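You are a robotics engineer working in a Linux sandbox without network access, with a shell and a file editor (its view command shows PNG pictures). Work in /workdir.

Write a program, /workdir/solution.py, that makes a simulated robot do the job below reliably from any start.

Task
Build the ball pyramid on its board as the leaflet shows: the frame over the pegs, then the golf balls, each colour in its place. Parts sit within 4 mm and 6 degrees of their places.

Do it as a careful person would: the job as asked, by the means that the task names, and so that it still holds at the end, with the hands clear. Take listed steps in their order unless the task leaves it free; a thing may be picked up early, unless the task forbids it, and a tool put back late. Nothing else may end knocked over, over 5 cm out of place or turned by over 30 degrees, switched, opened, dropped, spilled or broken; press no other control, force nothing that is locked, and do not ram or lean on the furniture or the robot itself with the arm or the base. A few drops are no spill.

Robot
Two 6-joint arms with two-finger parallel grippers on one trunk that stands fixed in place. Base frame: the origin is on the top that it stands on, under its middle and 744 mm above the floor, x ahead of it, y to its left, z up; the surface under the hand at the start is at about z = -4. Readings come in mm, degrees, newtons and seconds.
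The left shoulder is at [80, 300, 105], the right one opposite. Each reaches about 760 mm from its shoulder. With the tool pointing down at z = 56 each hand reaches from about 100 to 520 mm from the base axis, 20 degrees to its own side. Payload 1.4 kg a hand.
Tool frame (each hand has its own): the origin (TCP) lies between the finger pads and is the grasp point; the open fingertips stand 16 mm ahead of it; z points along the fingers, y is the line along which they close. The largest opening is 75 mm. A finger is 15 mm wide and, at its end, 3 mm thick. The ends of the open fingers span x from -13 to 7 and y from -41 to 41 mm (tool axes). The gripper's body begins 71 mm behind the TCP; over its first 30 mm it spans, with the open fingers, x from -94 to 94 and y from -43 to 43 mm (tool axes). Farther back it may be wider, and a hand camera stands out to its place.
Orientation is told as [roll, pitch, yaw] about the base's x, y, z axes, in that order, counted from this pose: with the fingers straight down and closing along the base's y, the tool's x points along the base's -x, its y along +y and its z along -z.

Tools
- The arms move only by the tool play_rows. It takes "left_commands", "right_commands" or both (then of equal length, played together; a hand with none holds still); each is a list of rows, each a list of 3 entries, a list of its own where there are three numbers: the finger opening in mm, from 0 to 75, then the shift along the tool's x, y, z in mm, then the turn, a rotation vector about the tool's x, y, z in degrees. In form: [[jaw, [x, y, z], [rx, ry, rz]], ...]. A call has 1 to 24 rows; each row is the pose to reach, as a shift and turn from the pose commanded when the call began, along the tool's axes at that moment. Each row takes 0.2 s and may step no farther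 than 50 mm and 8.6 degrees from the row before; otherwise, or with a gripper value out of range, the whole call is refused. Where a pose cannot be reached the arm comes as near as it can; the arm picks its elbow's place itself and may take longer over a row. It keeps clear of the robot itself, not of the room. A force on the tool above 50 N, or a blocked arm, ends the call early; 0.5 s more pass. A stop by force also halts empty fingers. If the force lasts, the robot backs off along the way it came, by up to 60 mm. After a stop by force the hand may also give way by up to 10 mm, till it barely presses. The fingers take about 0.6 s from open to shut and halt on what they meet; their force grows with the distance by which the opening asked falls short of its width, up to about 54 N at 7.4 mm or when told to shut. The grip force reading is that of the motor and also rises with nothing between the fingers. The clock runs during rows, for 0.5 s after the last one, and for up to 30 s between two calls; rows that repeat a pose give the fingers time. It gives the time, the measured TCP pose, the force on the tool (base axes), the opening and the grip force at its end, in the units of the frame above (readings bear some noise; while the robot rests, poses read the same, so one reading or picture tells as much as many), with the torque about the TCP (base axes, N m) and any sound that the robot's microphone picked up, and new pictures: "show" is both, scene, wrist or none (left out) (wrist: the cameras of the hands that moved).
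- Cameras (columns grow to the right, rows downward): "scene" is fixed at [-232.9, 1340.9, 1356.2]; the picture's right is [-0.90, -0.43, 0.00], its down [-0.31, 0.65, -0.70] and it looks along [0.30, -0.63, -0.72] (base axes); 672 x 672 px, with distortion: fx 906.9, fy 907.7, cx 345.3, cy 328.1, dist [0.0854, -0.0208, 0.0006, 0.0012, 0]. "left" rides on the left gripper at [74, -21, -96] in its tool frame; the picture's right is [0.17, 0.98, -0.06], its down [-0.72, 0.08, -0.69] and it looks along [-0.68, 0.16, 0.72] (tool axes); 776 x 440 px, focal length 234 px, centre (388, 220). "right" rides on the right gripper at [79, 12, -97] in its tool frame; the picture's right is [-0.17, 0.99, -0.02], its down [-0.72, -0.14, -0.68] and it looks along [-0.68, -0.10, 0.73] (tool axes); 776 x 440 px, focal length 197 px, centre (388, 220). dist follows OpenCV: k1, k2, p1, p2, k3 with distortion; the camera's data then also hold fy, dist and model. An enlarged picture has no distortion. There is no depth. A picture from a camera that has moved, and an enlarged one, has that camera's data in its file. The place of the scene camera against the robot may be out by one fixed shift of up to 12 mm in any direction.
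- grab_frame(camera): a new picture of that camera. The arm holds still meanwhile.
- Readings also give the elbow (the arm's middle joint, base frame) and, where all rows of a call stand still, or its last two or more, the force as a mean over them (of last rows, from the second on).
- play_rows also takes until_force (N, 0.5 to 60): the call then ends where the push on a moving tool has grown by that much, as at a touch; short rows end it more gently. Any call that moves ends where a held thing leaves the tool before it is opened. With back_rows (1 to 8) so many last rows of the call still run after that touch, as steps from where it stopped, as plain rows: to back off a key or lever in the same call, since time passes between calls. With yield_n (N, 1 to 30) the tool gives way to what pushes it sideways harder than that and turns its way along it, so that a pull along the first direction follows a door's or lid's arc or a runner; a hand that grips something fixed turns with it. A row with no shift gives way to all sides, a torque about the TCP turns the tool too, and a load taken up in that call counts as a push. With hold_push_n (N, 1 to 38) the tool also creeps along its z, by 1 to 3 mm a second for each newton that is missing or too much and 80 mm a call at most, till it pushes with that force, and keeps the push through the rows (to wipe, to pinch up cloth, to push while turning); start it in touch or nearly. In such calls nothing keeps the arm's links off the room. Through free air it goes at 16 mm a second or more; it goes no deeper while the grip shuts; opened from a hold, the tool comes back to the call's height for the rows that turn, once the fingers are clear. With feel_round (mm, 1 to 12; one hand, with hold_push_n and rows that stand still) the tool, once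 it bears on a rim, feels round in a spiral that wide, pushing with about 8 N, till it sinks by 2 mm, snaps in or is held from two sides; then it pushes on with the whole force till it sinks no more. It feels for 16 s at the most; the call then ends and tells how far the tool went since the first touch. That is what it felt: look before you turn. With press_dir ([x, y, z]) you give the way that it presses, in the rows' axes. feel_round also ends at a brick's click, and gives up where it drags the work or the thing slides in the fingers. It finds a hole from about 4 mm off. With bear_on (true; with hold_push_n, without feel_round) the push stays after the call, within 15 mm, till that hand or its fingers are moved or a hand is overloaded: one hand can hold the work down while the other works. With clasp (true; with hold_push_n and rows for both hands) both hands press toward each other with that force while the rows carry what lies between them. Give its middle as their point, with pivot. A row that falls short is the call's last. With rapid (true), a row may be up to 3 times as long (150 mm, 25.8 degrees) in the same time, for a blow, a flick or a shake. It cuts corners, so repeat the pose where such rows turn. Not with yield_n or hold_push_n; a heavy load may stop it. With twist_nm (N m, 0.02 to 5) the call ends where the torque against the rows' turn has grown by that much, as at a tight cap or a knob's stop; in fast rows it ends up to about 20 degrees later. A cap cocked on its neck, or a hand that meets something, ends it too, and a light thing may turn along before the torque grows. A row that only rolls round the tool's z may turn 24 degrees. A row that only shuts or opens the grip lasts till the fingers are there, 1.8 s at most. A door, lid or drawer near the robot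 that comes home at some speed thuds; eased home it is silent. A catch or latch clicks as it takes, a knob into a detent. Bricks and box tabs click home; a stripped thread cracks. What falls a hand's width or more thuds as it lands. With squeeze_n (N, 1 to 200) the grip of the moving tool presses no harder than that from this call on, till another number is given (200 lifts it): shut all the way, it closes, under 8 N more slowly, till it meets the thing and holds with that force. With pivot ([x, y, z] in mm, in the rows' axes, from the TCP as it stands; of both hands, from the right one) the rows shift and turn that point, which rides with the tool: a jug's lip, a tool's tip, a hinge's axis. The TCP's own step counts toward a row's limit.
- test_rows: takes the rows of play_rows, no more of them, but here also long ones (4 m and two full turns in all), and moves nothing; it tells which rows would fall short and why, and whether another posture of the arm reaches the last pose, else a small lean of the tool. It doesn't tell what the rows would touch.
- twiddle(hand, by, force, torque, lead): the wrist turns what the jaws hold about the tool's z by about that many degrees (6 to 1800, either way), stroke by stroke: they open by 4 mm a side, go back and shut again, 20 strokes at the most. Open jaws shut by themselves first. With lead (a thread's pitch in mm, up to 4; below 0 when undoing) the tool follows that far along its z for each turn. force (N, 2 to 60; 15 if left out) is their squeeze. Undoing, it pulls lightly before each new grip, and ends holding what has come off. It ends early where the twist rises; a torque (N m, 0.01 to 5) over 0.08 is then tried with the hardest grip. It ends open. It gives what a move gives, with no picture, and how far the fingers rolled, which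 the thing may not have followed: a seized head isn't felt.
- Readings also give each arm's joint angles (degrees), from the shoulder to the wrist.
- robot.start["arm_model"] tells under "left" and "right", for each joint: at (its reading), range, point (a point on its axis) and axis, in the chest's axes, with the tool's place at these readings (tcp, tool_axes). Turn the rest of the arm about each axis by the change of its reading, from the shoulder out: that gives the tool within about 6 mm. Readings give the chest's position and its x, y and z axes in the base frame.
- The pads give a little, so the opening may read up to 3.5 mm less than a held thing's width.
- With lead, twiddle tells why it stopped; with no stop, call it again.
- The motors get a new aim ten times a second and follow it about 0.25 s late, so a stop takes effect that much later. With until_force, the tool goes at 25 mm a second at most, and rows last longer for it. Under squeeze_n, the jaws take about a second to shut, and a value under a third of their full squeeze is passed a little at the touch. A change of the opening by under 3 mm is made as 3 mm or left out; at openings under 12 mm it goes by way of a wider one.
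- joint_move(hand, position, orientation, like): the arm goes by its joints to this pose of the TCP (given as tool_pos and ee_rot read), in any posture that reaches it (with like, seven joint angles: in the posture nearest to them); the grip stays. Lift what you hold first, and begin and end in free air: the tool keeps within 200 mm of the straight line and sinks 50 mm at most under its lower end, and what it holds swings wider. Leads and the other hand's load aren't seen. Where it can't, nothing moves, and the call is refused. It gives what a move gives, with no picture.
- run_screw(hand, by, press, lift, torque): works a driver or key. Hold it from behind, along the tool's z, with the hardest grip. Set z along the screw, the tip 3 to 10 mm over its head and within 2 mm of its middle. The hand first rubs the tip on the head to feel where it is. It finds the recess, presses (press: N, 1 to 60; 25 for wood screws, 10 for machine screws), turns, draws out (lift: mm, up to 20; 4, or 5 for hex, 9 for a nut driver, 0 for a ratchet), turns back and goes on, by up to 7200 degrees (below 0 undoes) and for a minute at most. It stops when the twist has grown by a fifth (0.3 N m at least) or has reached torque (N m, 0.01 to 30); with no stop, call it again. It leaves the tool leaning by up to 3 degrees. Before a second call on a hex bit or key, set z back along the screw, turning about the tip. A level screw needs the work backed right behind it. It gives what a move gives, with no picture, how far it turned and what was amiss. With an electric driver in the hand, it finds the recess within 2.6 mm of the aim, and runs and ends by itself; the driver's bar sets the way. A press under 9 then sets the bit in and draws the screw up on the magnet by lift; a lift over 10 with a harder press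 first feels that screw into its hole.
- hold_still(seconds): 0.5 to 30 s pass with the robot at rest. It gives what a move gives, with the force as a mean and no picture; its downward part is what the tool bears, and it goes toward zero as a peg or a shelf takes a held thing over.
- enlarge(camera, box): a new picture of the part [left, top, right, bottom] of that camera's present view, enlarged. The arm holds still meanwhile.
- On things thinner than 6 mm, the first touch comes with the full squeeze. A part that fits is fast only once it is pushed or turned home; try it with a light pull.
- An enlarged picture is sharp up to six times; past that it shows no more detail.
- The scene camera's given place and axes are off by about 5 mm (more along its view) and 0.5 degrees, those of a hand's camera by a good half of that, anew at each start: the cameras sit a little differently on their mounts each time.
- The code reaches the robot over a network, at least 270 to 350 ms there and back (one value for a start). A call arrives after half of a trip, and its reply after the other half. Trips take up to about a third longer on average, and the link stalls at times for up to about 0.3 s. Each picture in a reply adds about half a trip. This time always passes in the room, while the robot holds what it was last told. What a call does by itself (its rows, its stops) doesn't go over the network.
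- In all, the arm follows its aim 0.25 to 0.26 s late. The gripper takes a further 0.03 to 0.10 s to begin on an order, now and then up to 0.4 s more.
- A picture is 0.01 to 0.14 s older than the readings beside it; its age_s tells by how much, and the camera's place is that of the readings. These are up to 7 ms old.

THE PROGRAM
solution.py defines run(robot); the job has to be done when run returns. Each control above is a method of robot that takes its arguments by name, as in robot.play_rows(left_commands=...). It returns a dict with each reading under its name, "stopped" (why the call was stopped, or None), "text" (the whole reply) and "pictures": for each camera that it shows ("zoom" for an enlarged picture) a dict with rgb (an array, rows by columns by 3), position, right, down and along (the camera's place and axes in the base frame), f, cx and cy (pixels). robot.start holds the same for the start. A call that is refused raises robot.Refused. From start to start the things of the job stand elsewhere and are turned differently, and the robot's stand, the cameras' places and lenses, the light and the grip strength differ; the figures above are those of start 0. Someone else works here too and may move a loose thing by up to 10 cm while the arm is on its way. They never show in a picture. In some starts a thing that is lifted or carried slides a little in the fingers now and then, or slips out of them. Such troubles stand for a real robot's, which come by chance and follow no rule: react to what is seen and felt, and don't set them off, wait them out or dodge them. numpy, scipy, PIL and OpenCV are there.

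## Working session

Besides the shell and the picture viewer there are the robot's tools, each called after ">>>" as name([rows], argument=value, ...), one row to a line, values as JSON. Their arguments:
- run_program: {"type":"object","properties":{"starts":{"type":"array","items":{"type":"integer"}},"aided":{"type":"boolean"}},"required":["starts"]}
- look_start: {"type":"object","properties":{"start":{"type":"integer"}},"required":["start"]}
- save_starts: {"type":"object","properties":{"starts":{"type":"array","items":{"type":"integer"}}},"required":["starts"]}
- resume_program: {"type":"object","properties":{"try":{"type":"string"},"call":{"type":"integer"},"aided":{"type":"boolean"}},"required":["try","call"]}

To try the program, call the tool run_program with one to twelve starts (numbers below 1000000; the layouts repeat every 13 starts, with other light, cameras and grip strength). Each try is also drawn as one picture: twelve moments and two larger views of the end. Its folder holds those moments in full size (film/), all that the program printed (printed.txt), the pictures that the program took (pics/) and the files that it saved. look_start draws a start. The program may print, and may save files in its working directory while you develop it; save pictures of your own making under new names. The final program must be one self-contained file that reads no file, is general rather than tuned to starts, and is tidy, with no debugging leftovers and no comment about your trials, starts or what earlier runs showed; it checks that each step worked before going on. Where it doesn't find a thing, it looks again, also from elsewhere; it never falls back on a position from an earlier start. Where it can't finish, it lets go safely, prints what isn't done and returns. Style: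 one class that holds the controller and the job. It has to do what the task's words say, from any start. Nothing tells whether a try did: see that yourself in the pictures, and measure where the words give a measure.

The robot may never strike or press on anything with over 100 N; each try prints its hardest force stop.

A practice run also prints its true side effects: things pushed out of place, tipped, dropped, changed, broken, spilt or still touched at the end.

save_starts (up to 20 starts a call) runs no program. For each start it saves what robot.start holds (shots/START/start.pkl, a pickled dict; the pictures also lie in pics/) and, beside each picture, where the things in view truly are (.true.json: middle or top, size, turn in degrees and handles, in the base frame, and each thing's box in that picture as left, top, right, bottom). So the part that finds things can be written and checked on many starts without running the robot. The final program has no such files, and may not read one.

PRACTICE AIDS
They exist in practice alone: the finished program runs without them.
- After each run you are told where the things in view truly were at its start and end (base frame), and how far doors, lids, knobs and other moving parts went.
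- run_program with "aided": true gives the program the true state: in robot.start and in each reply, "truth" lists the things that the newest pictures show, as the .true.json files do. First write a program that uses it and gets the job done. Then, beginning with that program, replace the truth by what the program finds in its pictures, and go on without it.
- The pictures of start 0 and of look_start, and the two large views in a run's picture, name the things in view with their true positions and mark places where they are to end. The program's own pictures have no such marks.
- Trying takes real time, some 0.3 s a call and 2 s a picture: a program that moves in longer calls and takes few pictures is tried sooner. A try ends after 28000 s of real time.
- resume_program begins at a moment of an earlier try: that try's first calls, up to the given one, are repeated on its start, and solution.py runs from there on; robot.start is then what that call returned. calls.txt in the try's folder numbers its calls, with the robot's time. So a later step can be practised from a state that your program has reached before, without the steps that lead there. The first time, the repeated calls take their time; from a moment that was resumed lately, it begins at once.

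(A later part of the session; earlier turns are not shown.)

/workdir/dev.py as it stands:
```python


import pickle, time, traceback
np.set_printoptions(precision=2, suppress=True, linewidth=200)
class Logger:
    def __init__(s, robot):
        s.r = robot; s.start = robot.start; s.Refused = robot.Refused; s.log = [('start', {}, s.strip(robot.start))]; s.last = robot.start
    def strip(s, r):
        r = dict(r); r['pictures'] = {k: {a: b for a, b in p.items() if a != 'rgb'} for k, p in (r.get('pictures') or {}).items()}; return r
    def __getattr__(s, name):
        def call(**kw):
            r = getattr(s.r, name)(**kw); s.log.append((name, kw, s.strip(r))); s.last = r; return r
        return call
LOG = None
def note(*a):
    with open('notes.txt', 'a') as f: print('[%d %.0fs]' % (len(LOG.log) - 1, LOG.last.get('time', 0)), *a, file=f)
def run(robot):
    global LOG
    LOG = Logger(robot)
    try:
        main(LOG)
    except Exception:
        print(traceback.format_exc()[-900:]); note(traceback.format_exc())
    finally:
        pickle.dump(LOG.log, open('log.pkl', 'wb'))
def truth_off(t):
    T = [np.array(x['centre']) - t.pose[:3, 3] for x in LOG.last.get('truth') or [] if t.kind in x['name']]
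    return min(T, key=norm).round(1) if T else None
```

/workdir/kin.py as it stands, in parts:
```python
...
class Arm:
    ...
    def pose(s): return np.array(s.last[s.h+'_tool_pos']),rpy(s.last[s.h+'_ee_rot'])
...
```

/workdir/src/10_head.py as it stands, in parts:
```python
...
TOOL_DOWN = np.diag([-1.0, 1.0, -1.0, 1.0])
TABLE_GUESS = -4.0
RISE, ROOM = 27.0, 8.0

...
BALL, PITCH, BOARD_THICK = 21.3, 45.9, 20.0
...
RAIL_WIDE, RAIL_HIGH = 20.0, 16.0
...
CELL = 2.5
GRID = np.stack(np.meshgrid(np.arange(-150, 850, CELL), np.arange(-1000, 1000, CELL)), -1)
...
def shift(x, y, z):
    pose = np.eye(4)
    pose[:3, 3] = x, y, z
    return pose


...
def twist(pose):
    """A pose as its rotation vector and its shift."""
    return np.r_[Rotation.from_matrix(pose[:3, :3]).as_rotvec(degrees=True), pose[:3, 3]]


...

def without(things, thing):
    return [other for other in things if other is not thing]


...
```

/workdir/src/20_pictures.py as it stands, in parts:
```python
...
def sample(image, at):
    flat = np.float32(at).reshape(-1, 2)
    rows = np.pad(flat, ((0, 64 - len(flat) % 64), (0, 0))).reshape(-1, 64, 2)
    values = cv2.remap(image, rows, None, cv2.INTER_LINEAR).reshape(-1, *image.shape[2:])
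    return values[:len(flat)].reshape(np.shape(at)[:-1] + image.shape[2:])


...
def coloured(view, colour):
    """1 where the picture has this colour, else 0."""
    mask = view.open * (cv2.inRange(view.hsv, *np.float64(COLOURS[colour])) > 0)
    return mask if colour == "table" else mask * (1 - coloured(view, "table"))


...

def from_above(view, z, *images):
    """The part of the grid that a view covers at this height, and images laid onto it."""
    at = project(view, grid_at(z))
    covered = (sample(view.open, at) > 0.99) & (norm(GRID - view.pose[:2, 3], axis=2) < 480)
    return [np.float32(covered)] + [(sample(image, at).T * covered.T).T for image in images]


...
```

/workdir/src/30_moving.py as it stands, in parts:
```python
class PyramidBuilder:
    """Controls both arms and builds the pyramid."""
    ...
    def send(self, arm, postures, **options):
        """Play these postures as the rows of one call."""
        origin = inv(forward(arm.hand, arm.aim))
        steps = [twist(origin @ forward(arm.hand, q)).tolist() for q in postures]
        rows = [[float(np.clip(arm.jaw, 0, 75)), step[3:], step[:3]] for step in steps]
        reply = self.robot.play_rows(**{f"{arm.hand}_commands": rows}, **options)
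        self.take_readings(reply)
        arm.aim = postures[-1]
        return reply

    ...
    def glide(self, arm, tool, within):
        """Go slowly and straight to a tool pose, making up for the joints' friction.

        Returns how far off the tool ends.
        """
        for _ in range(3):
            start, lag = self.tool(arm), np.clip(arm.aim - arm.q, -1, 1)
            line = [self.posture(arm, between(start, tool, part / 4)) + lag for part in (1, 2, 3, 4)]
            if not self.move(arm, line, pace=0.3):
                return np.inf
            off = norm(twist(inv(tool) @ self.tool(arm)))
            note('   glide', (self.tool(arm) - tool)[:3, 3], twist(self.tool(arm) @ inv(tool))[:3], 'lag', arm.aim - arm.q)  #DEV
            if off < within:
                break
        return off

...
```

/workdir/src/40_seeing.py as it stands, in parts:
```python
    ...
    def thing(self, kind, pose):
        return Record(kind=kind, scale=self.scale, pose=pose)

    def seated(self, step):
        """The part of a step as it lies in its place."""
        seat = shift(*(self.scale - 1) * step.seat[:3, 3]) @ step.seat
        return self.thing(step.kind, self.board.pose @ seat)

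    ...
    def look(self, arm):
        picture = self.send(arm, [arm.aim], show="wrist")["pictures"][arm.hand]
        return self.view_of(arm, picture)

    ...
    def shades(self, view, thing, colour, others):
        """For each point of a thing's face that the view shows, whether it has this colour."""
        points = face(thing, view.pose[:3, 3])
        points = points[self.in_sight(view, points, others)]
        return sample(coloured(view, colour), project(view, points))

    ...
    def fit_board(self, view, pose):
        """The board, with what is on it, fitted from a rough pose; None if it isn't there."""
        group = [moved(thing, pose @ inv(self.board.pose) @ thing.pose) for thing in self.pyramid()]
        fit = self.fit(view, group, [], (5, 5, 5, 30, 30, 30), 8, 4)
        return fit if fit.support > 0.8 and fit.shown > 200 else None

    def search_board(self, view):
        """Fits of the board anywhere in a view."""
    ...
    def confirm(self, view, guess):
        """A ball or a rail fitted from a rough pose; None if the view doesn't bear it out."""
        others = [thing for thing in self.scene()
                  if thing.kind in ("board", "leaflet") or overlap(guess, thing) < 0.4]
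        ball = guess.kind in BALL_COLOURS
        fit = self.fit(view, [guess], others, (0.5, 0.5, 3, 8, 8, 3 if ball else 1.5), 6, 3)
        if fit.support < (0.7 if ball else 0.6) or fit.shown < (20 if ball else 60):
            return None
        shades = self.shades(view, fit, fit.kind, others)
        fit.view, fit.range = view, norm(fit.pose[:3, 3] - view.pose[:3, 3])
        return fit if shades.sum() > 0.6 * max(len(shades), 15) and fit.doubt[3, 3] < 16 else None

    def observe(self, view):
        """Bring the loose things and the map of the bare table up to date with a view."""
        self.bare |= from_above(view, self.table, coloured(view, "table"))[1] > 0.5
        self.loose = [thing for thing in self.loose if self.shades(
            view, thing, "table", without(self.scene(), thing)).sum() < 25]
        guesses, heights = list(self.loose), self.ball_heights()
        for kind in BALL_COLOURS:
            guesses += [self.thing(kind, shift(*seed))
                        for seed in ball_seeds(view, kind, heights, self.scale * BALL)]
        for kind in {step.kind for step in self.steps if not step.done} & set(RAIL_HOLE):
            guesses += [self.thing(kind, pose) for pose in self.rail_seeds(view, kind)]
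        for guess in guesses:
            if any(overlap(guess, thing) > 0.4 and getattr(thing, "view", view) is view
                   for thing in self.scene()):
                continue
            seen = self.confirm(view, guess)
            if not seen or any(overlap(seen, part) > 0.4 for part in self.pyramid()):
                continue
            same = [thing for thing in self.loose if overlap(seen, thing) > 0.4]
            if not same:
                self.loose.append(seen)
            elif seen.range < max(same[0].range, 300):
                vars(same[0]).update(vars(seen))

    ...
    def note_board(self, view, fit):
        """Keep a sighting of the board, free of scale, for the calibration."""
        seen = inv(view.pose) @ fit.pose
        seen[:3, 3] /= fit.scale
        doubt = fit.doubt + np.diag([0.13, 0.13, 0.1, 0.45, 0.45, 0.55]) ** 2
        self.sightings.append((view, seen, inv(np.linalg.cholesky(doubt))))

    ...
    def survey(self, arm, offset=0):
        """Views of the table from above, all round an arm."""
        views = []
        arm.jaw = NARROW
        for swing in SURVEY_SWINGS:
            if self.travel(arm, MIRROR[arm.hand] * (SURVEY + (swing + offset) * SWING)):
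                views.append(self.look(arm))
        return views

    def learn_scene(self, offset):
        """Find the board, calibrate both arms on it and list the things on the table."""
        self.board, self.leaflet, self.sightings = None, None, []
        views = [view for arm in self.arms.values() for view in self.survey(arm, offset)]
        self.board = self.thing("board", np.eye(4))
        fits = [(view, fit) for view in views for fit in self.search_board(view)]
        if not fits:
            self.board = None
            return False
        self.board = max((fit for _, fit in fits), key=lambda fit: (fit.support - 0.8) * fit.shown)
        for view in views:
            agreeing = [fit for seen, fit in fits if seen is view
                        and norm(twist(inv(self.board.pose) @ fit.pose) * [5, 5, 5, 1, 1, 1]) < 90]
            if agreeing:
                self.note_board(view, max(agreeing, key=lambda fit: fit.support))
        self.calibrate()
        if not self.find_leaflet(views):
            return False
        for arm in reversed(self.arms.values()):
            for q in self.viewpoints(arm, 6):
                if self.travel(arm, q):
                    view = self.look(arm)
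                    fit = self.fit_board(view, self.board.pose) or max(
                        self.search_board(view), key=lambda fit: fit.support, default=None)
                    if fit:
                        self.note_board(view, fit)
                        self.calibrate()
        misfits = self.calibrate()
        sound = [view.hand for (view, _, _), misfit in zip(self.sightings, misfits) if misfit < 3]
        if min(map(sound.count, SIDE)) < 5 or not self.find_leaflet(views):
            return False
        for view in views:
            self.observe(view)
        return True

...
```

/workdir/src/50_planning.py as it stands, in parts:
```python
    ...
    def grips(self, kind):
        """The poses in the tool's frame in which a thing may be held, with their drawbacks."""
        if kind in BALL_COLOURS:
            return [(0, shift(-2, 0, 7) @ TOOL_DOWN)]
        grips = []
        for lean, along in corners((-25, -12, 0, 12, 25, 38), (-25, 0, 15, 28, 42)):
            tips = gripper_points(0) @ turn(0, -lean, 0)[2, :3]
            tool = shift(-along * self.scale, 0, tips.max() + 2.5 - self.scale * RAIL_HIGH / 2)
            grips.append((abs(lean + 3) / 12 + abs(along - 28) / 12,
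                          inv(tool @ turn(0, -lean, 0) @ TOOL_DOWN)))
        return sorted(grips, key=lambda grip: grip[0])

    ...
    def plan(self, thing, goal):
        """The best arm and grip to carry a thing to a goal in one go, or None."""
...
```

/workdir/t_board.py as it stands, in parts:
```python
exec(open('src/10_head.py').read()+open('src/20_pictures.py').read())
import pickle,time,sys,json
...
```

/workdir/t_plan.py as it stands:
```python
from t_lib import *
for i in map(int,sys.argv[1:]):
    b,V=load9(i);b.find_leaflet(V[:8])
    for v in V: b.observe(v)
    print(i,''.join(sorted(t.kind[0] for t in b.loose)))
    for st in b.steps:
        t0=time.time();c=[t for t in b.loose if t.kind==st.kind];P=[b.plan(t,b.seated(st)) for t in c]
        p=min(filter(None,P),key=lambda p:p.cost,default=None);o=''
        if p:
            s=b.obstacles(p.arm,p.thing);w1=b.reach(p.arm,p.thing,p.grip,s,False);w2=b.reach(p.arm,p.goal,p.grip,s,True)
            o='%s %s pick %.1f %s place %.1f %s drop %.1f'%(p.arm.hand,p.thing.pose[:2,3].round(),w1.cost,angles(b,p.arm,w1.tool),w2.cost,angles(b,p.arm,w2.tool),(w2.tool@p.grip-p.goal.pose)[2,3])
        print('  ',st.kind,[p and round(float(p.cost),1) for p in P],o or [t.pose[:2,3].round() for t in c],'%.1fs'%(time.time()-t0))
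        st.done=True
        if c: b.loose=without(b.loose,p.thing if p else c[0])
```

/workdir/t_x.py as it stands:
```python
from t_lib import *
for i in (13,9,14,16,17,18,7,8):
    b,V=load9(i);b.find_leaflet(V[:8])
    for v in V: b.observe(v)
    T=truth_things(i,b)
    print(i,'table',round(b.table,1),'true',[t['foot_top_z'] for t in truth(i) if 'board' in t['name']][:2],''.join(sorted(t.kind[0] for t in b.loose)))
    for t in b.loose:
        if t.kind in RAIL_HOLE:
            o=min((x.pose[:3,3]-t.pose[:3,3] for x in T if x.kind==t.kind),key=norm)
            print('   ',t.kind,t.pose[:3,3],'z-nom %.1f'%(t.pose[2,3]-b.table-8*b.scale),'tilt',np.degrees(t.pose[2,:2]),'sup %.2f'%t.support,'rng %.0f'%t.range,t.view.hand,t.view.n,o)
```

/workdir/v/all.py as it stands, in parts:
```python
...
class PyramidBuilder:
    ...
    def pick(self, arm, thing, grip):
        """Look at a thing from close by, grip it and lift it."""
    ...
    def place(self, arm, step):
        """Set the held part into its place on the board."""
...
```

```bash
cd /workdir && python3 - <<'E'
import re
def sub(f,a,b,n=1):
    s=open(f).read();assert s.count(a)>=1,(f,a);open(f,'w').write(s.replace(a,b) if n==0 else s.replace(a,b,n))
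sub('src/10_head.py','RISE, ROOM = 27.0, 8.0','RISE, ROOM = 27.0, 6.0')
sub('src/10_head.py','''def without(things, thing):''','''def slid(pose, eye, height):
    """A pose moved along the line of sight to this height."""
    sight = pose[:3, 3] - eye
    return shift(*sight * (height - pose[2, 3]) / sight[2]) @ pose


def without(things, thing):''')
sub('src/40_seeing.py','''        shades = self.shades(view, fit, fit.kind, others)
''','''        shades = self.shades(view, fit, fit.kind, others)
        lowest = self.table + self.scale * (BALL if ball else RAIL_HIGH / 2) - 1
        fit.pose = slid(fit.pose, view.pose[:3, 3], max(fit.pose[2, 3], lowest))
''')
sub('src/40_seeing.py','(0.5, 0.5, 3, 8, 8, 3 if ball else 1.5)','(0.05, 0.05, 3, 8, 8, 3 if ball else 0.5)')
sub('src/40_seeing.py','''                    view = self.look(arm)
                    fit = self.fit_board(view, self.board.pose) or max(
                        self.search_board(view), key=lambda fit: fit.support, default=None)
                    if fit:
                        self.note_board(view, fit)
''','''                    views.append(self.look(arm))
                    fit = self.fit_board(views[-1], self.board.pose) or max(
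                        self.search_board(views[-1]), key=lambda fit: fit.support, default=None)
                    if fit:
                        self.note_board(views[-1], fit)
''')
sub('src/40_seeing.py','''        for view in views:
            self.observe(view)
''','''        self.map_table(views)
        for view in views:
            self.observe(view)
''')
sub('src/40_seeing.py','''    def observe(self, view):
        """Bring the loose things and the map of the bare table up to date with a view."""
        self.bare |= from_above(view, self.table, coloured(view, "table"))[1] > 0.5
''','''    def map_table(self, views):
        """Note where the bare table shows, and where its top ends."""
        for view in views:
            self.bare |= from_above(view, self.table, coloured(view, "table"))[1] > 0.5
        patches = cv2.morphologyEx(np.uint8(self.bare), cv2.MORPH_OPEN, np.ones((7, 7)))
        borders = cv2.findContours(patches, cv2.RETR_EXTERNAL, cv2.CHAIN_APPROX_SIMPLE)[0]
        largest = max(map(cv2.contourArea, borders))
        cells = np.vstack([border for border in borders if cv2.contourArea(border) > largest / 10])
        self.top = cv2.fillConvexPoly(0 * patches, cv2.convexHull(cells), 1)

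    def observe(self, view):
        """Bring the loose things up to date with a view."""
''')
sub('src/40_seeing.py','''        for guess in guesses:
            if any(overlap''','''        for guess in guesses:
            if not on_grid(self.top, guess.pose[:3, 3]):
                continue
            if any(overlap''')
sub('src/20_pictures.py','''def from_above(''','''def on_grid(chart, points):
    return sample(np.float32(chart), (points[..., :2] - GRID[0, 0]) / CELL)


def from_above(''')
sub('src/50_planning.py','shift(-2, 0, 7)','shift(0, 0, 7)')
sub('src/30_moving.py','''        arm.aim = postures[-1]
''','''        arm.aim = arm.q if reply["stopped"] else postures[-1]
        note('  STOPPED', reply["stopped"], reply["text"][:300]) if reply["stopped"] else None  #DEV
''')
sub('src/30_moving.py',"'lag', arm.aim - arm.q)","'lag', arm.aim - arm.q, 'F', LOG.last[arm.hand + '_force'])")
E
cat > x2.py <<'E'
def main(robot):
    b = PyramidBuilder(robot)
    note(b.learn_scene(0), ''.join(sorted(t.kind[0] for t in b.loose)), b.scale, b.table)
    for n in range(7):
        st = [s for s in b.steps if not s.done][0]
        P = [b.plan(t, b.seated(st)) for t in b.loose if t.kind == st.kind]
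        p = min(filter(None, P), key=lambda p: p.cost, default=None)
        note('STEP', st.kind, p and (p.arm.hand, p.thing.pose[:3, 3], p.cost, twist(p.grip @ TOOL_DOWN)))
        if not p: break
        if not b.pick(p.arm, p.thing, p.grip): note('PICK FAILED'); continue
        if not b.place(p.arm, st): note('PLACE FAILED'); break
E
python3 t_x.py | grep table; ./build.sh dev.py x2.py
```

```text
Traceback (most recent call last):
  File "/workdir/t_x.py", line 4, in <module>
    for v in V: b.observe(v)
                ~~~~~~~~~^^^
  File "v/all.py", line 793, in observe
    if not on_grid(self.top, guess.pose[:3, 3]):
                   ^^^^^^^^
AttributeError: 'PyramidBuilder' object has no attribute 'top'
```

```bash
cd /workdir && sed -i 's/b.find_leaflet(V\[:8\])/b.find_leaflet(V[:8]);b.map_table(V)/' t_x.py t_plan.py && python3 t_x.py | grep table
```

```text
13 table -2.4 true [[-4.0, 36.0]] ddlloooopwwwwwyyyy
9 table -2.7 true [[-4.0, 37.0]] ddlloooopwwwwwyyyy
14 table -2.5 true [[-4.0, 36.0]] ddloooopwwwwwyyyy
16 table -5.0 true [[-7.0, 32.0]] ddlloooopwwwwwyyyy
17 table -2.2 true [[-4.0, 40.0]] ddlloooopwwwwwyyyy
18 table -1.8 true [[-4.0, 38.0]] ddlloooopwwwwwyyyy
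7 table -3.3 true [[-5.0, 38.0]] ddlloooooopwwwwwyyyy
8 table -6.4 true [[-10.0, 31.0]] ddlloooopwwwwwyyyy
```

>>> run_program(starts=[13,17,9,10], aided=true)

```text
start 13: the program ran to its end; ended at 243 s after 84 calls; force stops 0; side effects: bp side is still touched; picture: runs/010_start13/film.png
truly, at the start (base frame, mm): pyramid board middle [297.0, 189.0, 16.0], turned 169.0 degrees; dark rail middle [469.0, 142.0, 4.0], turned -84.0 degrees; light rail middle [345.0, 0.0, 4.0], turned 1.0 degrees; dark rail middle [311.0, -52.0, 4.0], turned 170.0 degrees; light rail middle [292.0, 371.0, 4.0], turned 160.0 degrees; orange golf ball middle [566.0, 547.0, 17.0], turned -34.0 degrees; white golf ball middle [179.0, -296.0, 17.0], turned -164.0 degrees; orange golf ball middle [494.0, 323.0, 17.0], turned 51.0 degrees; white golf ball middle [250.0, -288.0, 17.0], turned -90.0 degrees; white golf ball middle [368.0, 518.0, 22.0], turned 167.0 degrees; white golf ball middle [260.0, -199.0, 22.0], turned -177.0 degrees; orange golf ball middle [227.0, 660.0, 17.0], turned 69.0 degrees; white golf ball middle [268.0, -124.0, 22.0], turned -33.0 degrees; orange golf ball middle [520.0, -112.0, 17.0], turned 112.0 degrees; yellow golf ball middle [500.0, 639.0, 17.0], turned -20.0 degrees; yellow golf ball middle [133.0, -62.0, 17.0], turned 30.0 degrees
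truly, at the end (base frame, mm): pyramid board middle [297.0, 189.0, 16.0], turned 169.0 degrees; dark rail middle [383.0, 161.0, 101.0], turned -100.0 degrees; light rail middle [345.0, 0.0, 4.0], turned 1.0 degrees; dark rail middle [206.0, 195.0, 25.0], turned 79.0 degrees; light rail middle [292.0, 371.0, 4.0], turned 160.0 degrees; orange golf ball middle [566.0, 547.0, 17.0], turned -34.0 degrees; white golf ball middle [179.0, -296.0, 17.0], turned -164.0 degrees; orange golf ball middle [494.0, 323.0, 17.0], turned 51.0 degrees; white golf ball middle [250.0, -288.0, 17.0], turned -90.0 degrees; white golf ball middle [368.0, 518.0, 22.0], turned 167.0 degrees; white golf ball middle [260.0, -199.0, 22.0], turned -177.0 degrees; orange golf ball middle [227.0, 660.0, 17.0], turned 69.0 degrees; white golf ball middle [268.0, -124.0, 22.0], turned -33.0 degrees; orange golf ball middle [520.0, -112.0, 17.0], turned 112.0 degrees; yellow golf ball middle [500.0, 639.0, 17.0], turned -20.0 degrees; yellow golf ball middle [133.0, -62.0, 17.0], turned 30.0 degrees

start 17: the program ran to its end; ended at 462 s after 204 calls; force stops 0; side effects: none; picture: runs/010_start17/film.png
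truly, at the start (base frame, mm): pyramid board middle [294.0, -269.0, 18.0], turned -90.0 degrees; dark rail middle [300.0, -109.0, 5.0], turned -9.0 degrees; light rail middle [408.0, -55.0, 5.0], turned -174.0 degrees; dark rail middle [337.0, -428.0, 5.0], turned 10.0 degrees; light rail middle [356.0, -498.0, 5.0], turned -6.0 degrees; orange golf ball middle [71.0, -142.0, 19.0], turned -130.0 degrees; white golf ball middle [500.0, -498.0, 19.0], turned 127.0 degrees; orange golf ball middle [486.0, -153.0, 19.0], turned -110.0 degrees; white golf ball middle [542.0, -684.0, 19.0], turned -79.0 degrees; white golf ball middle [145.0, 104.0, 19.0], turned -41.0 degrees; white golf ball middle [110.0, -632.0, 19.0], turned -91.0 degrees; orange golf ball middle [559.0, 82.0, 19.0], turned 14.0 degrees; white golf ball middle [477.0, -362.0, 19.0], turned 101.0 degrees; orange golf ball middle [600.0, -579.0, 19.0], turned 131.0 degrees; yellow golf ball middle [213.0, 187.0, 19.0], turned 173.0 degrees; yellow golf ball middle [36.0, -571.0, 19.0], turned -12.0 degrees
truly, at the end (base frame, mm): pyramid board middle [294.0, -269.0, 18.0], turned -90.0 degrees; dark rail middle [305.0, -367.0, 28.0], turned 0.0 degrees; light rail middle [216.0, -269.0, 28.0], turned 90.0 degrees; dark rail middle [306.0, -172.0, 28.0], turned 0.0 degrees; light rail middle [395.0, -270.0, 28.0], turned 89.0 degrees; orange golf ball middle [71.0, -142.0, 19.0], turned -130.0 degrees; white golf ball middle [306.0, -319.0, 36.0], turned 88.0 degrees; orange golf ball middle [486.0, -153.0, 19.0], turned -110.0 degrees; white golf ball middle [542.0, -684.0, 19.0], turned -79.0 degrees; white golf ball middle [306.0, -269.0, 36.0], turned -110.0 degrees; white golf ball middle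 [110.0, -632.0, 19.0], turned -91.0 degrees; orange golf ball middle [559.0, 82.0, 19.0], turned 14.0 degrees; white golf ball middle [355.0, -269.0, 36.0], turned 117.0 degrees; orange golf ball middle [600.0, -579.0, 19.0], turned 131.0 degrees; yellow golf ball middle [213.0, 187.0, 19.0], turned 173.0 degrees; yellow golf ball middle [36.0, -571.0, 19.0], turned -12.0 degrees

start 9: the program ran to its end; ended at 421 s after 167 calls; force stops 0; side effects: none; picture: runs/010_start9/film.png
truly, at the start (base frame, mm): pyramid board middle [236.0, -200.0, 17.0], turned -88.0 degrees; dark rail middle [233.0, -56.0, 4.0], turned -6.0 degrees; light rail middle [248.0, -373.0, 4.0], turned 4.0 degrees; dark rail middle [227.0, -2.0, 4.0], turned -9.0 degrees; light rail middle [290.0, -417.0, 4.0], turned 2.0 degrees; orange golf ball middle [68.0, 138.0, 17.0], turned 50.0 degrees; white golf ball middle [425.0, -266.0, 17.0], turned 153.0 degrees; orange golf ball middle [241.0, 298.0, 17.0], turned -104.0 degrees; white golf ball middle [549.0, -447.0, 17.0], turned -1.0 degrees; white golf ball middle [-1.0, -185.0, 17.0], turned 55.0 degrees; white golf ball middle [100.0, -533.0, 17.0], turned -91.0 degrees; orange golf ball middle [528.0, 142.0, 17.0], turned -125.0 degrees; white golf ball middle [431.0, -399.0, 17.0], turned -80.0 degrees; orange golf ball middle [339.0, -649.0, 17.0], turned -62.0 degrees; yellow golf ball middle [391.0, -4.0, 17.0], turned -51.0 degrees; yellow golf ball middle [209.0, -669.0, 17.0], turned 20.0 degrees
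truly, at the end (base frame, mm): pyramid board middle [236.0, -200.0, 17.0], turned -88.0 degrees; dark rail middle [244.0, -110.0, 26.0], turned 2.0 degrees; light rail middle [165.0, -202.0, 26.0], turned 92.0 degrees; dark rail middle [250.0, -288.0, 26.0], turned -178.0 degrees; light rail middle [329.0, -197.0, 30.0], turned 92.0 degrees; orange golf ball middle [68.0, 138.0, 17.0], turned 50.0 degrees; white golf ball middle [247.0, -199.0, 33.0], turned 176.0 degrees; orange golf ball middle [241.0, 298.0, 17.0], turned -104.0 degrees; white golf ball middle [549.0, -447.0, 17.0], turned -1.0 degrees; white golf ball middle [-1.0, -185.0, 17.0], turned 55.0 degrees; white golf ball middle [100.0, -533.0, 17.0], turned -91.0 degrees; orange golf ball middle [528.0, 142.0, 17.0], turned -125.0 degrees; white golf ball middle [292.0, -198.0, 33.0], turned -46.0 degrees; orange golf ball middle [339.0, -649.0, 17.0], turned -62.0 degrees; yellow golf ball middle [391.0, -4.0, 17.0], turned -51.0 degrees; yellow golf ball middle [209.0, -669.0, 17.0], turned 20.0 degrees

start 10: the program ran to its end; ended at 199 s after 59 calls; force stops 0; side effects: bp side is still touched; picture: runs/010_start10/film.png
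truly, at the start (base frame, mm): pyramid board middle [275.0, 206.0, 17.0], turned -83.0 degrees; dark rail middle [326.0, 44.0, 5.0], turned -23.0 degrees; light rail middle [273.0, 357.0, 5.0], turned -8.0 degrees; dark rail middle [281.0, 402.0, 5.0], turned -10.0 degrees; light rail middle [313.0, -35.0, 5.0], turned -11.0 degrees; orange golf ball middle [330.0, 653.0, 18.0], turned 153.0 degrees; white golf ball middle [92.0, -11.0, 18.0], turned -139.0 degrees; orange golf ball middle [470.0, 384.0, 18.0], turned 156.0 degrees; white golf ball middle [494.0, -263.0, 18.0], turned 97.0 degrees; white golf ball middle [485.0, 265.0, 18.0], turned -157.0 degrees; white golf ball middle [527.0, -68.0, 18.0], turned -9.0 degrees; orange golf ball middle [511.0, 655.0, 18.0], turned 149.0 degrees; white golf ball middle [543.0, -133.0, 18.0], turned -76.0 degrees; orange golf ball middle [296.0, -246.0, 18.0], turned -161.0 degrees; yellow golf ball middle [165.0, 451.0, 18.0], turned 123.0 degrees; yellow golf ball middle [39.0, -126.0, 18.0], turned 15.0 degrees
truly, at the end (base frame, mm): pyramid board middle [275.0, 206.0, 17.0], turned -83.0 degrees; dark rail middle [295.0, 122.0, 103.0], turned 5.0 degrees; light rail middle [273.0, 357.0, 5.0], turned -8.0 degrees; dark rail middle [281.0, 402.0, 5.0], turned -10.0 degrees; light rail middle [313.0, -35.0, 5.0], turned -11.0 degrees; orange golf ball middle [330.0, 653.0, 18.0], turned 153.0 degrees; white golf ball middle [92.0, -11.0, 18.0], turned -139.0 degrees; orange golf ball middle [470.0, 384.0, 18.0], turned 156.0 degrees; white golf ball middle [494.0, -263.0, 18.0], turned 97.0 degrees; white golf ball middle [485.0, 265.0, 18.0], turned -157.0 degrees; white golf ball middle [527.0, -68.0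, 18.0], turned -9.0 degrees; orange golf ball middle [511.0, 655.0, 18.0], turned 149.0 degrees; white golf ball middle [543.0, -133.0, 18.0], turned -76.0 degrees; orange golf ball middle [296.0, -246.0, 18.0], turned -161.0 degrees; yellow golf ball middle [165.0, 451.0, 18.0], turned 123.0 degrees; yellow golf ball middle [39.0, -126.0, 18.0], turned 15.0 degrees
```

```bash
cd /workdir; cut -c1-170 runs/010_start17/notes.txt | head -70; echo; grep -v glide runs/010_start10/notes.txt | cut -c1-170; grep -v glide runs/010_start13/notes.txt | tail -8 | cut -c1-170
```

```text
[48 143s] True ddlloooopwwwwwyyyy 1.077295118459429 -2.0412569436096257
[48 143s] STEP dark ('right', array([ 301.86, -106.8 ,    5.58]), np.float64(5.2235794525655175), array([  0.  ,   0.  ,   0.  , -30.16,   0.  ,   9.88]))
[52 182s]   hover dark seen True [ 299.96 -105.68    5.58] moved [-1.9   1.11  0.  ] sup 0.95 219 truth [ 0.  -3.3 -0.6]
[53 186s]    glide [1.61 0.58 0.93] [-0.12 -0.08 -0.11] lag [ 0.51  0.13  0.34 -0.22  0.29 -0.08] F [-0.1, 0.6, 1.8]
[54 188s]    glide [-0.38 -0.4   0.47] [-0.12 -0.09 -0.11] lag [ 0.47  0.3   0.26 -0.31  0.43  0.07] F [0.3, 0.4, 1.6]
[55 190s]   width 20.5 21.545902369188582 [-1.25  0.06 -0.68]
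[58 195s]   load [-0.27 -0.66 -0.12  3.11 -0.96  0.24] [0.59 0.59 0.79] 108
[58 195s]   board [-0.17 -0.   -0.14  0.99  0.4   0.07] sup 1.00 247
[58 195s]   way 3.489656448364258 [-15.23   0.5  106.13  75.45   1.99  13.97]
[59 198s]    glide [-0.34  0.3   1.56] [-0.12 -0.41  0.02] lag [-0.1   0.16  0.08 -0.07  0.06  0.2 ] F [-1.0, 1.5, 0.1]
[60 199s]    glide [-0.88  0.3  -1.  ] [0.06 0.27 0.02] lag [-0.12  0.04 -0.09 -0.06  0.07  0.2 ] F [-0.4, 0.6, 0.3]
[61 200s]    glide [-0.39  0.17 -0.7 ] [0.06 0.27 0.01] lag [-0.14 -0.16 -0.1  -0.13  0.08  0.22] F [-0.1, 0.9, -1.4]
[62 201s]   load [-0.1   0.02  0.05 -0.02  0.61  0.53] [0.84 0.84 0.84] 110
[62 201s]   board [-0.03 -0.02  0.03  0.03  0.16  0.01] sup 1.00 231
[62 201s]   off [-0.65  0.79 27.05] [-0.65  0.87 26.23]
[63 203s]    glide [ 0.8  -0.53  2.08] [-0.1  -0.3   0.14] lag [-0.11  0.11  0.18 -0.36  0.1   0.05] F [0.2, -0.3, 1.2]
[64 205s]    glide [ 0.55 -0.5   1.29] [-0.1  -0.3   0.19] lag [-0.08  0.38  0.26 -0.4   0.12 -0.17] F [0.1, -0.8, 2.3]
[65 206s]    glide [ 0.4  -0.93  1.08] [-0.1  -0.3   0.04] lag [ 0.08  0.64  0.31 -0.39  0.13 -0.36] F [0.1, 0.2, 3.2]
[66 207s]   load [-0.02 -0.4   0.26 -0.06  0.84 -0.05] [0.75 0.76 0.75] 111
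[66 207s]   board [ 0.03 -0.02  0.03 -0.23  0.28 -0.35] sup 0.99 231
[66 207s]   down [-0.04 -0.7   0.57] [-0.04  0.13  2.37]
[69 212s]   board [-0.11 -0.01  0.03  0.35 -0.89  0.61] sup 0.92 429
[69 212s]   placed (array([ 0.  ,  0.01,  0.04, -0.08, -0.26,  0.23]), np.float64(0.6824661687650347)) truth [ 2.  -1.9 -0.5] [ 0.6 -0.7 -2.4]
[69 212s] STEP dark ('right', array([ 332.98, -424.62,    5.58]), np.float64(5.252794881487007), array([  0.  ,   0.  ,   0.  , -30.16,   0.  ,   9.88]))
[71 215s]   hover dark seen True [ 334.77 -427.96    5.58] moved [ 1.79 -3.34  0.  ] sup 0.95 219 truth [ 2.2 -0.  -0.6]
[72 218s]    glide [ 2.51 -0.25  1.77] [-0.09 -0.12  0.21] lag [-0.15  0.11  0.32 -0.37 -0.13  0.17] F [-2.0, 1.3, -0.8]
[73 219s]    glide [ 0.11  0.24 -2.03] [-0.1  -0.02  0.21] lag [-0.27  0.04 -0.08  0.16 -0.04  0.07] F [0.8, -0.6, 0.4]
[74 221s]    glide [-0.34 -1.33  2.05] [-0.23 -0.3  -0.09] lag [-0.06  0.49 -0.1   0.1   0.04 -0.05] F [0.4, 0.0, 0.4]
[75 222s]    glide [-1.11 -0.94  0.33] [-0.08  0.03 -0.15] lag [ 0.15  0.63 -0.22  0.08  0.13 -0.11] F [1.1, -0.6, 0.5]
[76 224s]    glide [-1.15 -0.68 -1.48] [ 0.12  0.3  -0.18] lag [ 0.36  0.35 -0.27  0.09  0.15 -0.14] F [-0.3, 0.5, -1.1]
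[77 225s]   width 20.5 21.545902369188582 [-1.06 -0.68 -1.48]
[80 231s]   load [-0.45  0.07  0.82  1.98  1.31  0.26] [0.61 0.9  0.9 ] 111
[80 231s]   board [ 0.02 -0.25  0.19 -1.71 -0.26 -0.37] sup 0.97 433
[80 231s]   way 3.946139335632324 [ 24.63   4.21 102.33  74.7    2.46 -26.53]
[81 233s]    glide [0.41 0.13 4.16] [ 0.07 -0.24  0.34] lag [ 0.59 -0.01  0.33 -0.28 -0.04 -0.56] F [0.2, -0.2, 0.5]
[82 235s]    glide [-0.92 -0.2  -0.97] [-0.01 -0.05 -0.03] lag [ 0.53  0.18 -0.09  0.   -0.01 -0.48] F [0.5, -1.7, 0.7]
[83 236s]    glide [-1.28 -0.15 -1.03] [-0.03 -0.01 -0.05] lag [ 0.44  0.38 -0.56  0.26  0.02 -0.33] F [-1.1, -1.2, -0.4]
[84 237s]   load [-0.09 -0.   -0.13 -0.19 -0.13  0.5 ] [0.94 0.94 0.55] 112
[84 237s]   board [ 0.05  0.09 -0.03 -0.21  0.42 -0.17] sup 0.95 408
[84 237s]   off [-1.92 -0.35 26.37] [-1.92 -0.68 26.4 ]
[85 239s]    glide [-0.26  0.37 -0.09] [-0.16 -0.09 -0.12] lag [ 0.26  0.46 -0.66  0.36  0.2  -0.09] F [-1.5, -0.9, -0.2]
[86 240s]   load [-0.09 -0.08 -0.01  0.19 -0.04  0.09] [0.92 0.92 0.51] 111
[86 240s]   board [0.   0.01 0.   0.17 0.02 0.09] sup 0.93 414
[86 240s]   off [-0.07  0.6  26.68] [-0.07  0.2  27.22]
[87 242s]    glide [0.25 1.14 2.21] [-0.28  0.42  0.06] lag [ 0.03  0.02  0.3  -0.66  0.28  0.08] F [0.8, 0.1, -0.5]
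[88 243s]    glide [1.05 0.6  0.27] [-0.   -0.18  0.13] lag [-0.05 -0.06  0.49 -0.61  0.36  0.04] F [1.1, 0.8, 3.6]
[89 244s]   load [ 0.03 -0.43 -0.13  0.29 -0.79  0.96] [0.69 0.43 0.43] 108
[89 244s]   board [ 0.09  0.1  -0.23  0.99  0.51 -0.12] sup 0.94 402
[89 244s]   down [0.38 0.74 0.57] [0.39 1.45 2.19]
[92 249s]   board [-0.16 -0.25 -0.08  0.29 -0.59  0.45] sup 0.94 588
[92 249s]   placed (array([-0.  , -0.  ,  0.05,  0.27,  0.44,  0.23]), np.float64(0.767303998806906)) truth [ 0.1 -0.7  0.2] [ 0.5 -1.2 -2.3]
[92 249s] STEP light ('right', array([ 353.11, -497.71,    6.04]), np.float64(3.871270595117534), array([  0.  ,   0.  ,   0.  , -30.16,   0.  ,   9.88]))
[94 254s]   hover light seen True [ 353.13 -497.87    5.58] moved [ 0.02 -0.16 -0.46] sup 0.98 211 truth [ 2.9 -0.1 -0.6]
[95 257s]    glide [0.58 0.01 3.06] [-0.16 -0.36 -0.02] lag [-0.01  0.36  0.27 -0.3  -0.13 -0.23] F [-0.5, 0.4, 1.2]
[96 258s]    glide [-0.3   0.51 -1.28] [ 0.08  0.01 -0.02] lag [-0.02  0.35 -0.02 -0.06 -0.19 -0.2 ] F [-1.0, 0.4, -0.5]
[97 260s]    glide [0.41 0.12 1.47] [ 0.04 -0.06  0.02] lag [-0.04  0.43  0.22 -0.35 -0.26 -0.2 ] F [3.7, -2.1, 1.1]
[98 261s]    glide [ 0.19 -0.39 -1.65] [ 0.1   0.11 -0.02] lag [ 0.01  0.1   0.29 -0.24 -0.29 -0.23] F [-0.8, 0.4, 0.4]
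[99 263s]    glide [-0.07 -0.25 -1.55] [0.1  0.11 0.  ] lag [ 0.06 -0.16  0.29 -0.12 -0.31 -0.28] F [1.3, 0.1, 0.7]
[100 264s]   width 20.5 21.545902369188582 [-0.34 -0.08 -1.56]
[103 271s]   load [-0.6  -0.    0.49  0.42 -0.16  0.32] [0.73 0.73 0.73] 112
[103 271s]   board [ 0.1   0.14  0.34 -1.44  0.39 -0.36] sup 0.88 545
[106 279s]   load [-0.4  -0.25  0.1   2.62  0.03  0.36] [0.77 0.77 0.77] 109
[106 279s]   board [ 0.06  0.33 -0.09  0.57 -0.21  0.43] sup 0.93 461
[106 279s]   way 4.292577743530273 [ 6.   16.68 87.54 78.07  2.11 82.24]
[107 282s]    glide [1.66 1.21 2.59] [-0.07 -0.26  0.18] lag [ 0.18  0.08  0.24 -0.34  0.13  0.24] F [0.5, 0.1, 0.9]
[108 283s]    glide [-0.02  1.08 -1.03] [-0.06 -0.06  0.22] lag [-0.04  0.1  -0.03 -0.03  0.19  0.24] F [-0.9, 0.4, -0.6]
[109 284s]    glide [-0.11  1.07 -0.73] [-0.07  0.04  0.39] lag [-0.26  0.08 -0.19  0.1   0.26  0.07] F [-1.9, 0.4, -2.1]
[110 285s]   load [ 0.02 -0.16 -0.28 -2.    0.11  0.61] [0.79 0.76 0.76] 109
[110 285s]   board [ 0.08 -0.12 -0.21  1.48  0.56  0.53] sup 0.90 426
[110 285s]   off [-0.25  0.86 25.74] [-1.34  0.87 26.44]

[48 149s] True ddllloooopwwwwwyyyy 0.9437327390635968 -1.9918129838214012
[48 149s] STEP dark ('left', array([325.27,  40.6 ,   4.59]), np.float64(5.181738534291137), array([  0.  ,   0.  ,   0.  , -26.42,   0.  ,  10.95]))
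[50 183s]   hover dark seen True [326.21  42.05   4.56] moved [ 0.95  1.45 -0.03] sup 0.87 221 truth [-0.2  2.   0.4]
[56 194s]   width 17.9 18.874654781271936 [-0.27  0.25 -1.46]
[59 199s]   load [ 1.07 -1.03 -0.56  0.8  -0.09  3.79] [0.83 0.83 0.83] 99
[59 199s]   board [-0.04  0.25  0.17 -0.61 -0.1   0.39] sup 0.99 282
[59 199s] PLACE FAILED
[72 221s]   board [ 0.13  0.15  0.37  0.02 -0.95 -0.36] sup 0.80 508
[72 221s]   placed (array([ 0.  , -0.  , -0.04, -0.1 , -0.16,  0.19]), np.float64(0.7913870616106892)) truth [-0.8 -0.2  0.4] [-0.3 -0.2 -1.5]
[72 221s] STEP dark ('left', array([468.15, 143.41,   4.08]), np.float64(5.276742554480188), array([  0.  ,   0.  ,   0.  , -28.09,   0.  ,  10.47]))
[74 225s]   hover dark seen True [469.31 142.69   4.18] moved [ 1.17 -0.71  0.1 ] sup 0.87 218 truth [-0.3 -0.7 -0.2]
[81 238s]   width 18.9 20.065135751263007 [ 1.01  0.48 -0.19]
[84 243s]   load [ 1.16 -0.47 -0.25  2.56 -1.21  2.54] [0.84 0.84 0.84] 101
[84 243s]   board [-0.43 -0.22 -0.41  0.36  0.77  0.98] sup 0.94 433
[84 243s] PLACE FAILED
```

View /workdir/runs/010_start17/film.png

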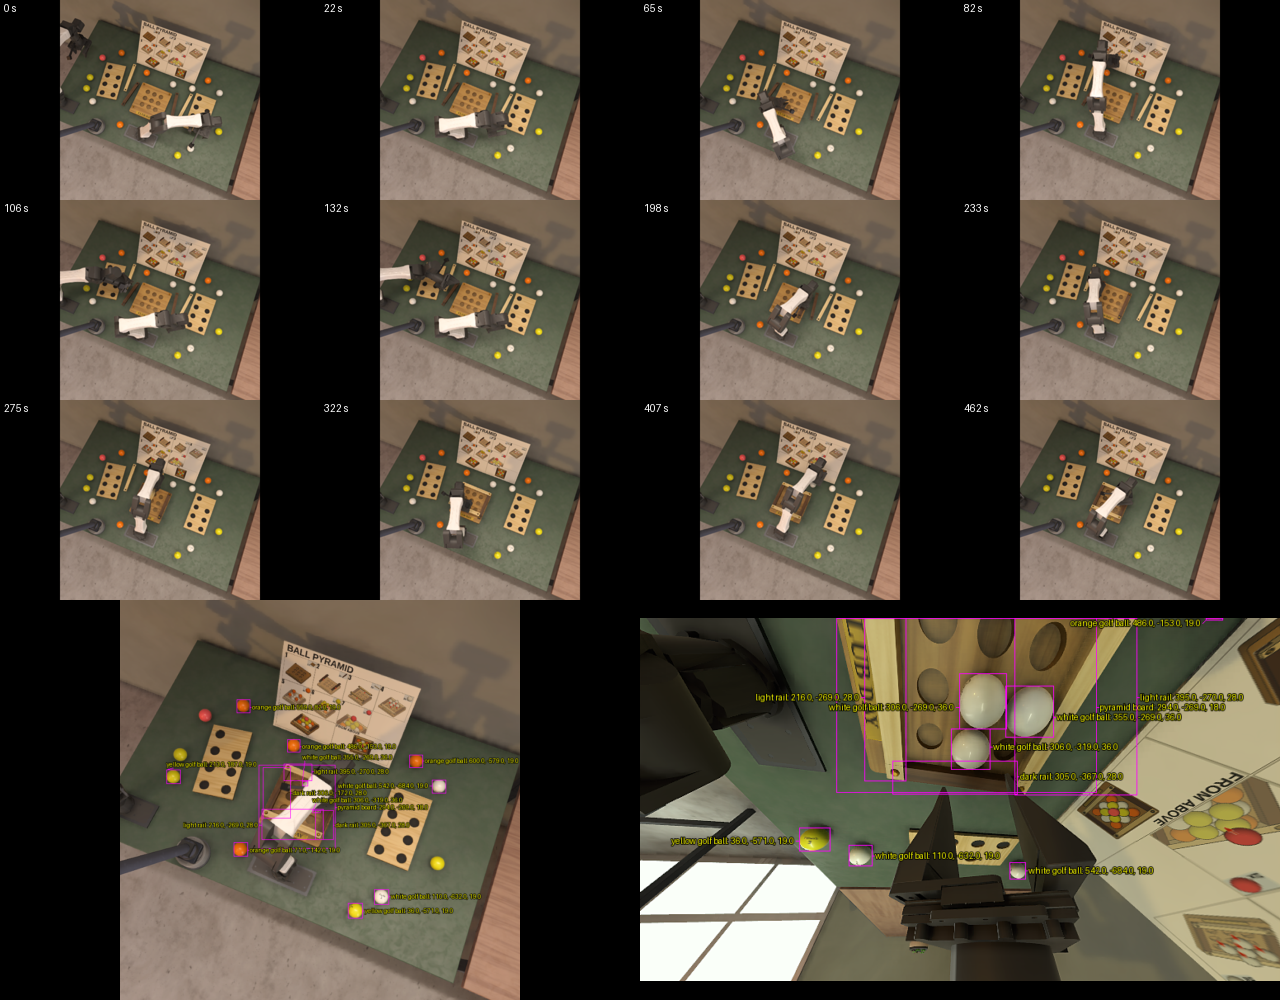

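```bash
cd /workdir && grep -v glide runs/010_start17/notes.txt | grep -E 'STEP|width|down|placed|hover' | tail -22 | cut -c1-150;echo; awk '/STEP light/{n++} n==2' runs/010_start9/notes.txt | cut -c1-170 | head -32
```

```text
[117 295s]   down [-0.43 -0.19  7.26] [-0.52 -0.19  7.72]
[120 300s]   placed (array([-0.  ,  0.  , -0.23,  0.04,  0.16,  0.29]), np.float64(0.9096224896160542)) truth [ 0.4 -0.4  0.3] [ 0.4 -1.1 -2.1]
[120 300s] STEP light ('right', array([407.29, -52.85,   6.23]), np.float64(4.749991416931152), array([  0.  ,  12.  ,   0.  , -27.22,   0.  ,  17.02]
[122 305s]   hover light seen True [408.54 -52.44   5.58] moved [ 1.25  0.42 -0.65] sup 0.99 211 truth [-0.5 -2.6 -0.6]
[128 316s]   width 20.5 21.545902369188582 [-0.49  0.15 -2.22]
[144 355s]   down [ 0.42 -0.63  7.95] [ 0.57 -0.63  8.  ]
[147 360s]   placed (array([-0.  , -0.  , -0.08,  0.04, -0.17, -0.08]), np.float64(0.9719833344207203)) truth [ 0.9 -2.4 -0.4] [ 1.7 -1.7 -2.2]
[147 360s] STEP white ('right', array([147.7 , 107.15,  19.91]), np.float64(0.75), array([0., 0., 0., 0., 0., 7.]))
[150 369s]   hover white seen True [145.57 107.36  20.11] moved [-2.13  0.2   0.21] sup 1.00 48 truth [-0.6 -3.4 -1.1]
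[156 379s]   width 44.1 45.89277204637168 [ 0.47  0.94 -1.01]
[165 395s]   down [0.7  1.15 0.58] [0.7  1.15 0.58]
[168 400s]   placed (array([ 0.  , -0.  , -0.  , -0.22,  1.15, -0.89]), np.float64(0.9999999999999997)) truth [ 0.9 -0.9 -0.8] [ 0.7 -1.1 -3.1]
[168 400s] STEP white ('right', array([ 474.18, -363.32,   19.91]), np.float64(0.75), array([0., 0., 0., 0., 0., 7.]))
[170 404s]   hover white seen True [ 475.45 -361.87   19.91] moved [1.27 1.46 0.  ] sup 1.00 48 truth [ 1.5 -0.1 -0.9]
[175 413s]   width 44.3 45.89277204637168 [ 0.26 -1.31 -0.23]
[183 425s]   down [ 0.13  0.36 -0.42] [ 0.13  0.36 -0.42]
[186 430s]   placed (array([-0.  , -0.  , -0.  , -0.2 ,  0.39, -0.52]), np.float64(0.9464862098914875)) truth [ 0.  -0.3 -0.6] [ 0.4 -1.3 -3.2]
[186 430s] STEP white ('right', array([ 496.74, -497.83,   19.91]), np.float64(2.0666666666666664), array([0., 0., 0., 0., 0., 7.]))
[188 435s]   hover white seen True [ 497.18 -498.72   19.91] moved [ 0.44 -0.9   0.  ] sup 1.00 48 truth [ 2.8  0.7 -0.9]
[193 444s]   width 44.3 45.89277204637168 [ 0.38 -0.07  0.38]
[201 457s]   down [ 0.65 -0.97 -0.7 ] [ 0.65 -0.97 -0.7 ]
[204 462s]   placed (array([-0.  ,  0.  , -0.  ,  0.11,  0.34, -0.38]), np.float64(0.9999999999999997)) truth [ 0.7 -1.1 -0.3] [-0.2 -0.7 -2.5]

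[112 309s] STEP light ('right', array([ 247.15, -372.31,    4.93]), np.float64(5.8088207168434955), array([  0.  , -12.  ,   0.  , -29.49,   0.  ,   5.24]))
[114 314s]   hover light seen True [ 246.64 -372.32    4.93] moved [-0.51 -0.    0.  ] sup 0.83 186 truth [ 1.4 -0.7 -0.9]
[115 318s]    glide [-1.02  1.41  1.  ] [ 0.05  0.31 -0.77] lag [-0.3  -0.1   0.26 -0.26 -0.44 -0.09] F [2.2, -0.2, 1.0]
[116 320s]    glide [-0.13 -0.23  1.07] [-0.2  -0.12 -0.22] lag [-0.28  0.17  0.3  -0.41 -0.32  0.13] F [0.4, 0.0, 1.9]
[117 321s]   width 19.1 19.82353712157053 [-0.46 -0.6   0.57]
[120 329s]   load [-0.15  0.96  0.25  1.19  0.04 -2.35] [0.84 0.84 0.84] 79
[120 329s]   board [0.46 0.02 0.12 1.27 0.79 0.35] sup 0.77 541
[120 329s]   way 1.6471672058105469 [ 57.42 -18.44 123.6   81.69  -4.78  34.64]
[121 331s]    glide [-0.82  0.21 -1.05] [-0.09  0.44  0.23] lag [-0.21 -0.09  0.24 -0.16 -0.67  0.07] F [-0.2, 1.2, 0.1]
[122 333s]    glide [ 0.05 -0.49 -0.88] [-0.07 -0.06  0.27] lag [-0.28 -0.02 -0.03  0.04 -0.56 -0.11] F [0.1, 0.1, -1.1]
[123 334s]   load [-0.3  -1.05 -0.4   0.02  0.06  1.13] [0.78 0.79 0.78] 78
[123 334s]   board [ 0.26  0.14 -0.09  0.11 -0.23 -0.02] sup 0.72 442
[123 334s]   off [ 0.21 -0.49 26.4 ] [ 0.15 -0.52 28.89]
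[124 336s]    glide [ 0.57 -0.42  0.76] [ 0.55  0.01 -0.29] lag [ 0.36  0.49 -0.   -0.06 -0.8  -0.56] F [-0.1, -0.7, 0.1]
[125 337s]   load [-0.93  1.29  0.16  0.27 -0.25 -0.82] [0.51 0.48 0.48] 78
[125 337s]   board [ 0.01 -0.05  0.06 -0.51 -0.31 -0.  ] sup 0.74 418
[125 337s]   down [ 0.97 -0.44  1.31] [ 1.6  -0.43 -0.84]
[128 342s]   board [-0.34  0.29  0.11  0.36  0.84 -0.52] sup 0.81 679
[128 342s]   placed (array([ 0.01,  0.  , -0.02,  0.43,  0.28, -0.16]), np.float64(0.7601063751177659)) truth [-0.4 -0.3  0.7] [-0.5 -0.7 -1.2]
[128 342s] STEP white ('right', array([ 424.88, -266.56,   18.18]), np.float64(0.8812971115112305), array([0., 0., 0., 0., 0., 7.]))
[130 349s]   hover white seen True [ 424.52 -265.54   18.3 ] moved [-0.36  1.02  0.13] sup 1.00 48 truth [ 0.5 -0.5 -1.3]
[131 352s]    glide [3.99 0.59 2.15] [ 0.14 -0.59 -0.16] lag [-0.42  0.15  0.34 -0.18 -0.08 -0.23] F [-0.4, 0.7, 0.1]
[132 353s]    glide [-0.58  0.29 -2.01] [ 0.1   0.2  -0.29] lag [-0.42 -0.    0.08  0.04 -0.13  0.07] F [1.0, 0.1, -0.5]
[133 355s]    glide [0.03 0.34 1.5 ] [ 0.14 -0.2  -0.29] lag [-0.42  0.27  0.06 -0.   -0.17  0.38] F [3.7, 0.5, 0.9]
[134 357s]    glide [ 0.03 -0.15  0.13] [-0.01 -0.11  0.11] lag [-0.4   0.37 -0.04  0.12 -0.19  0.25] F [-0.8, 0.0, 0.5]
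[135 358s]   width 41.2 42.22413406894523 [-0.43 -0.45 -0.73]
[138 364s]   load [-0.   -0.    0.    1.34  0.98 -2.56] [0.89 0.89 0.89] 28
[138 364s]   board [-0.08 -0.24 -0.32 -0.74 -0.42 -0.3 ] sup 0.85 561
[138 364s]   way 0.75 [ 28.67 -22.32 121.93  63.27   1.12   0.7 ]
[139 366s]    glide [-0.87 -0.75  1.66] [-0.06  0.14  0.06] lag [ 0.18 -0.13  0.29 -0.35 -0.06  0.16] F [-0.4, -0.7, 0.4]
[140 368s]    glide [-0.5  -0.22 -0.95] [0.07 0.1  0.16] lag [ 0.26 -0.08  0.05 -0.21 -0.23 -0.05] F [0.8, 0.3, -0.3]
[141 369s]   load [-0.   -0.   -0.   -0.21  0.09  0.77] [0.9 0.9 0.9] 27
```

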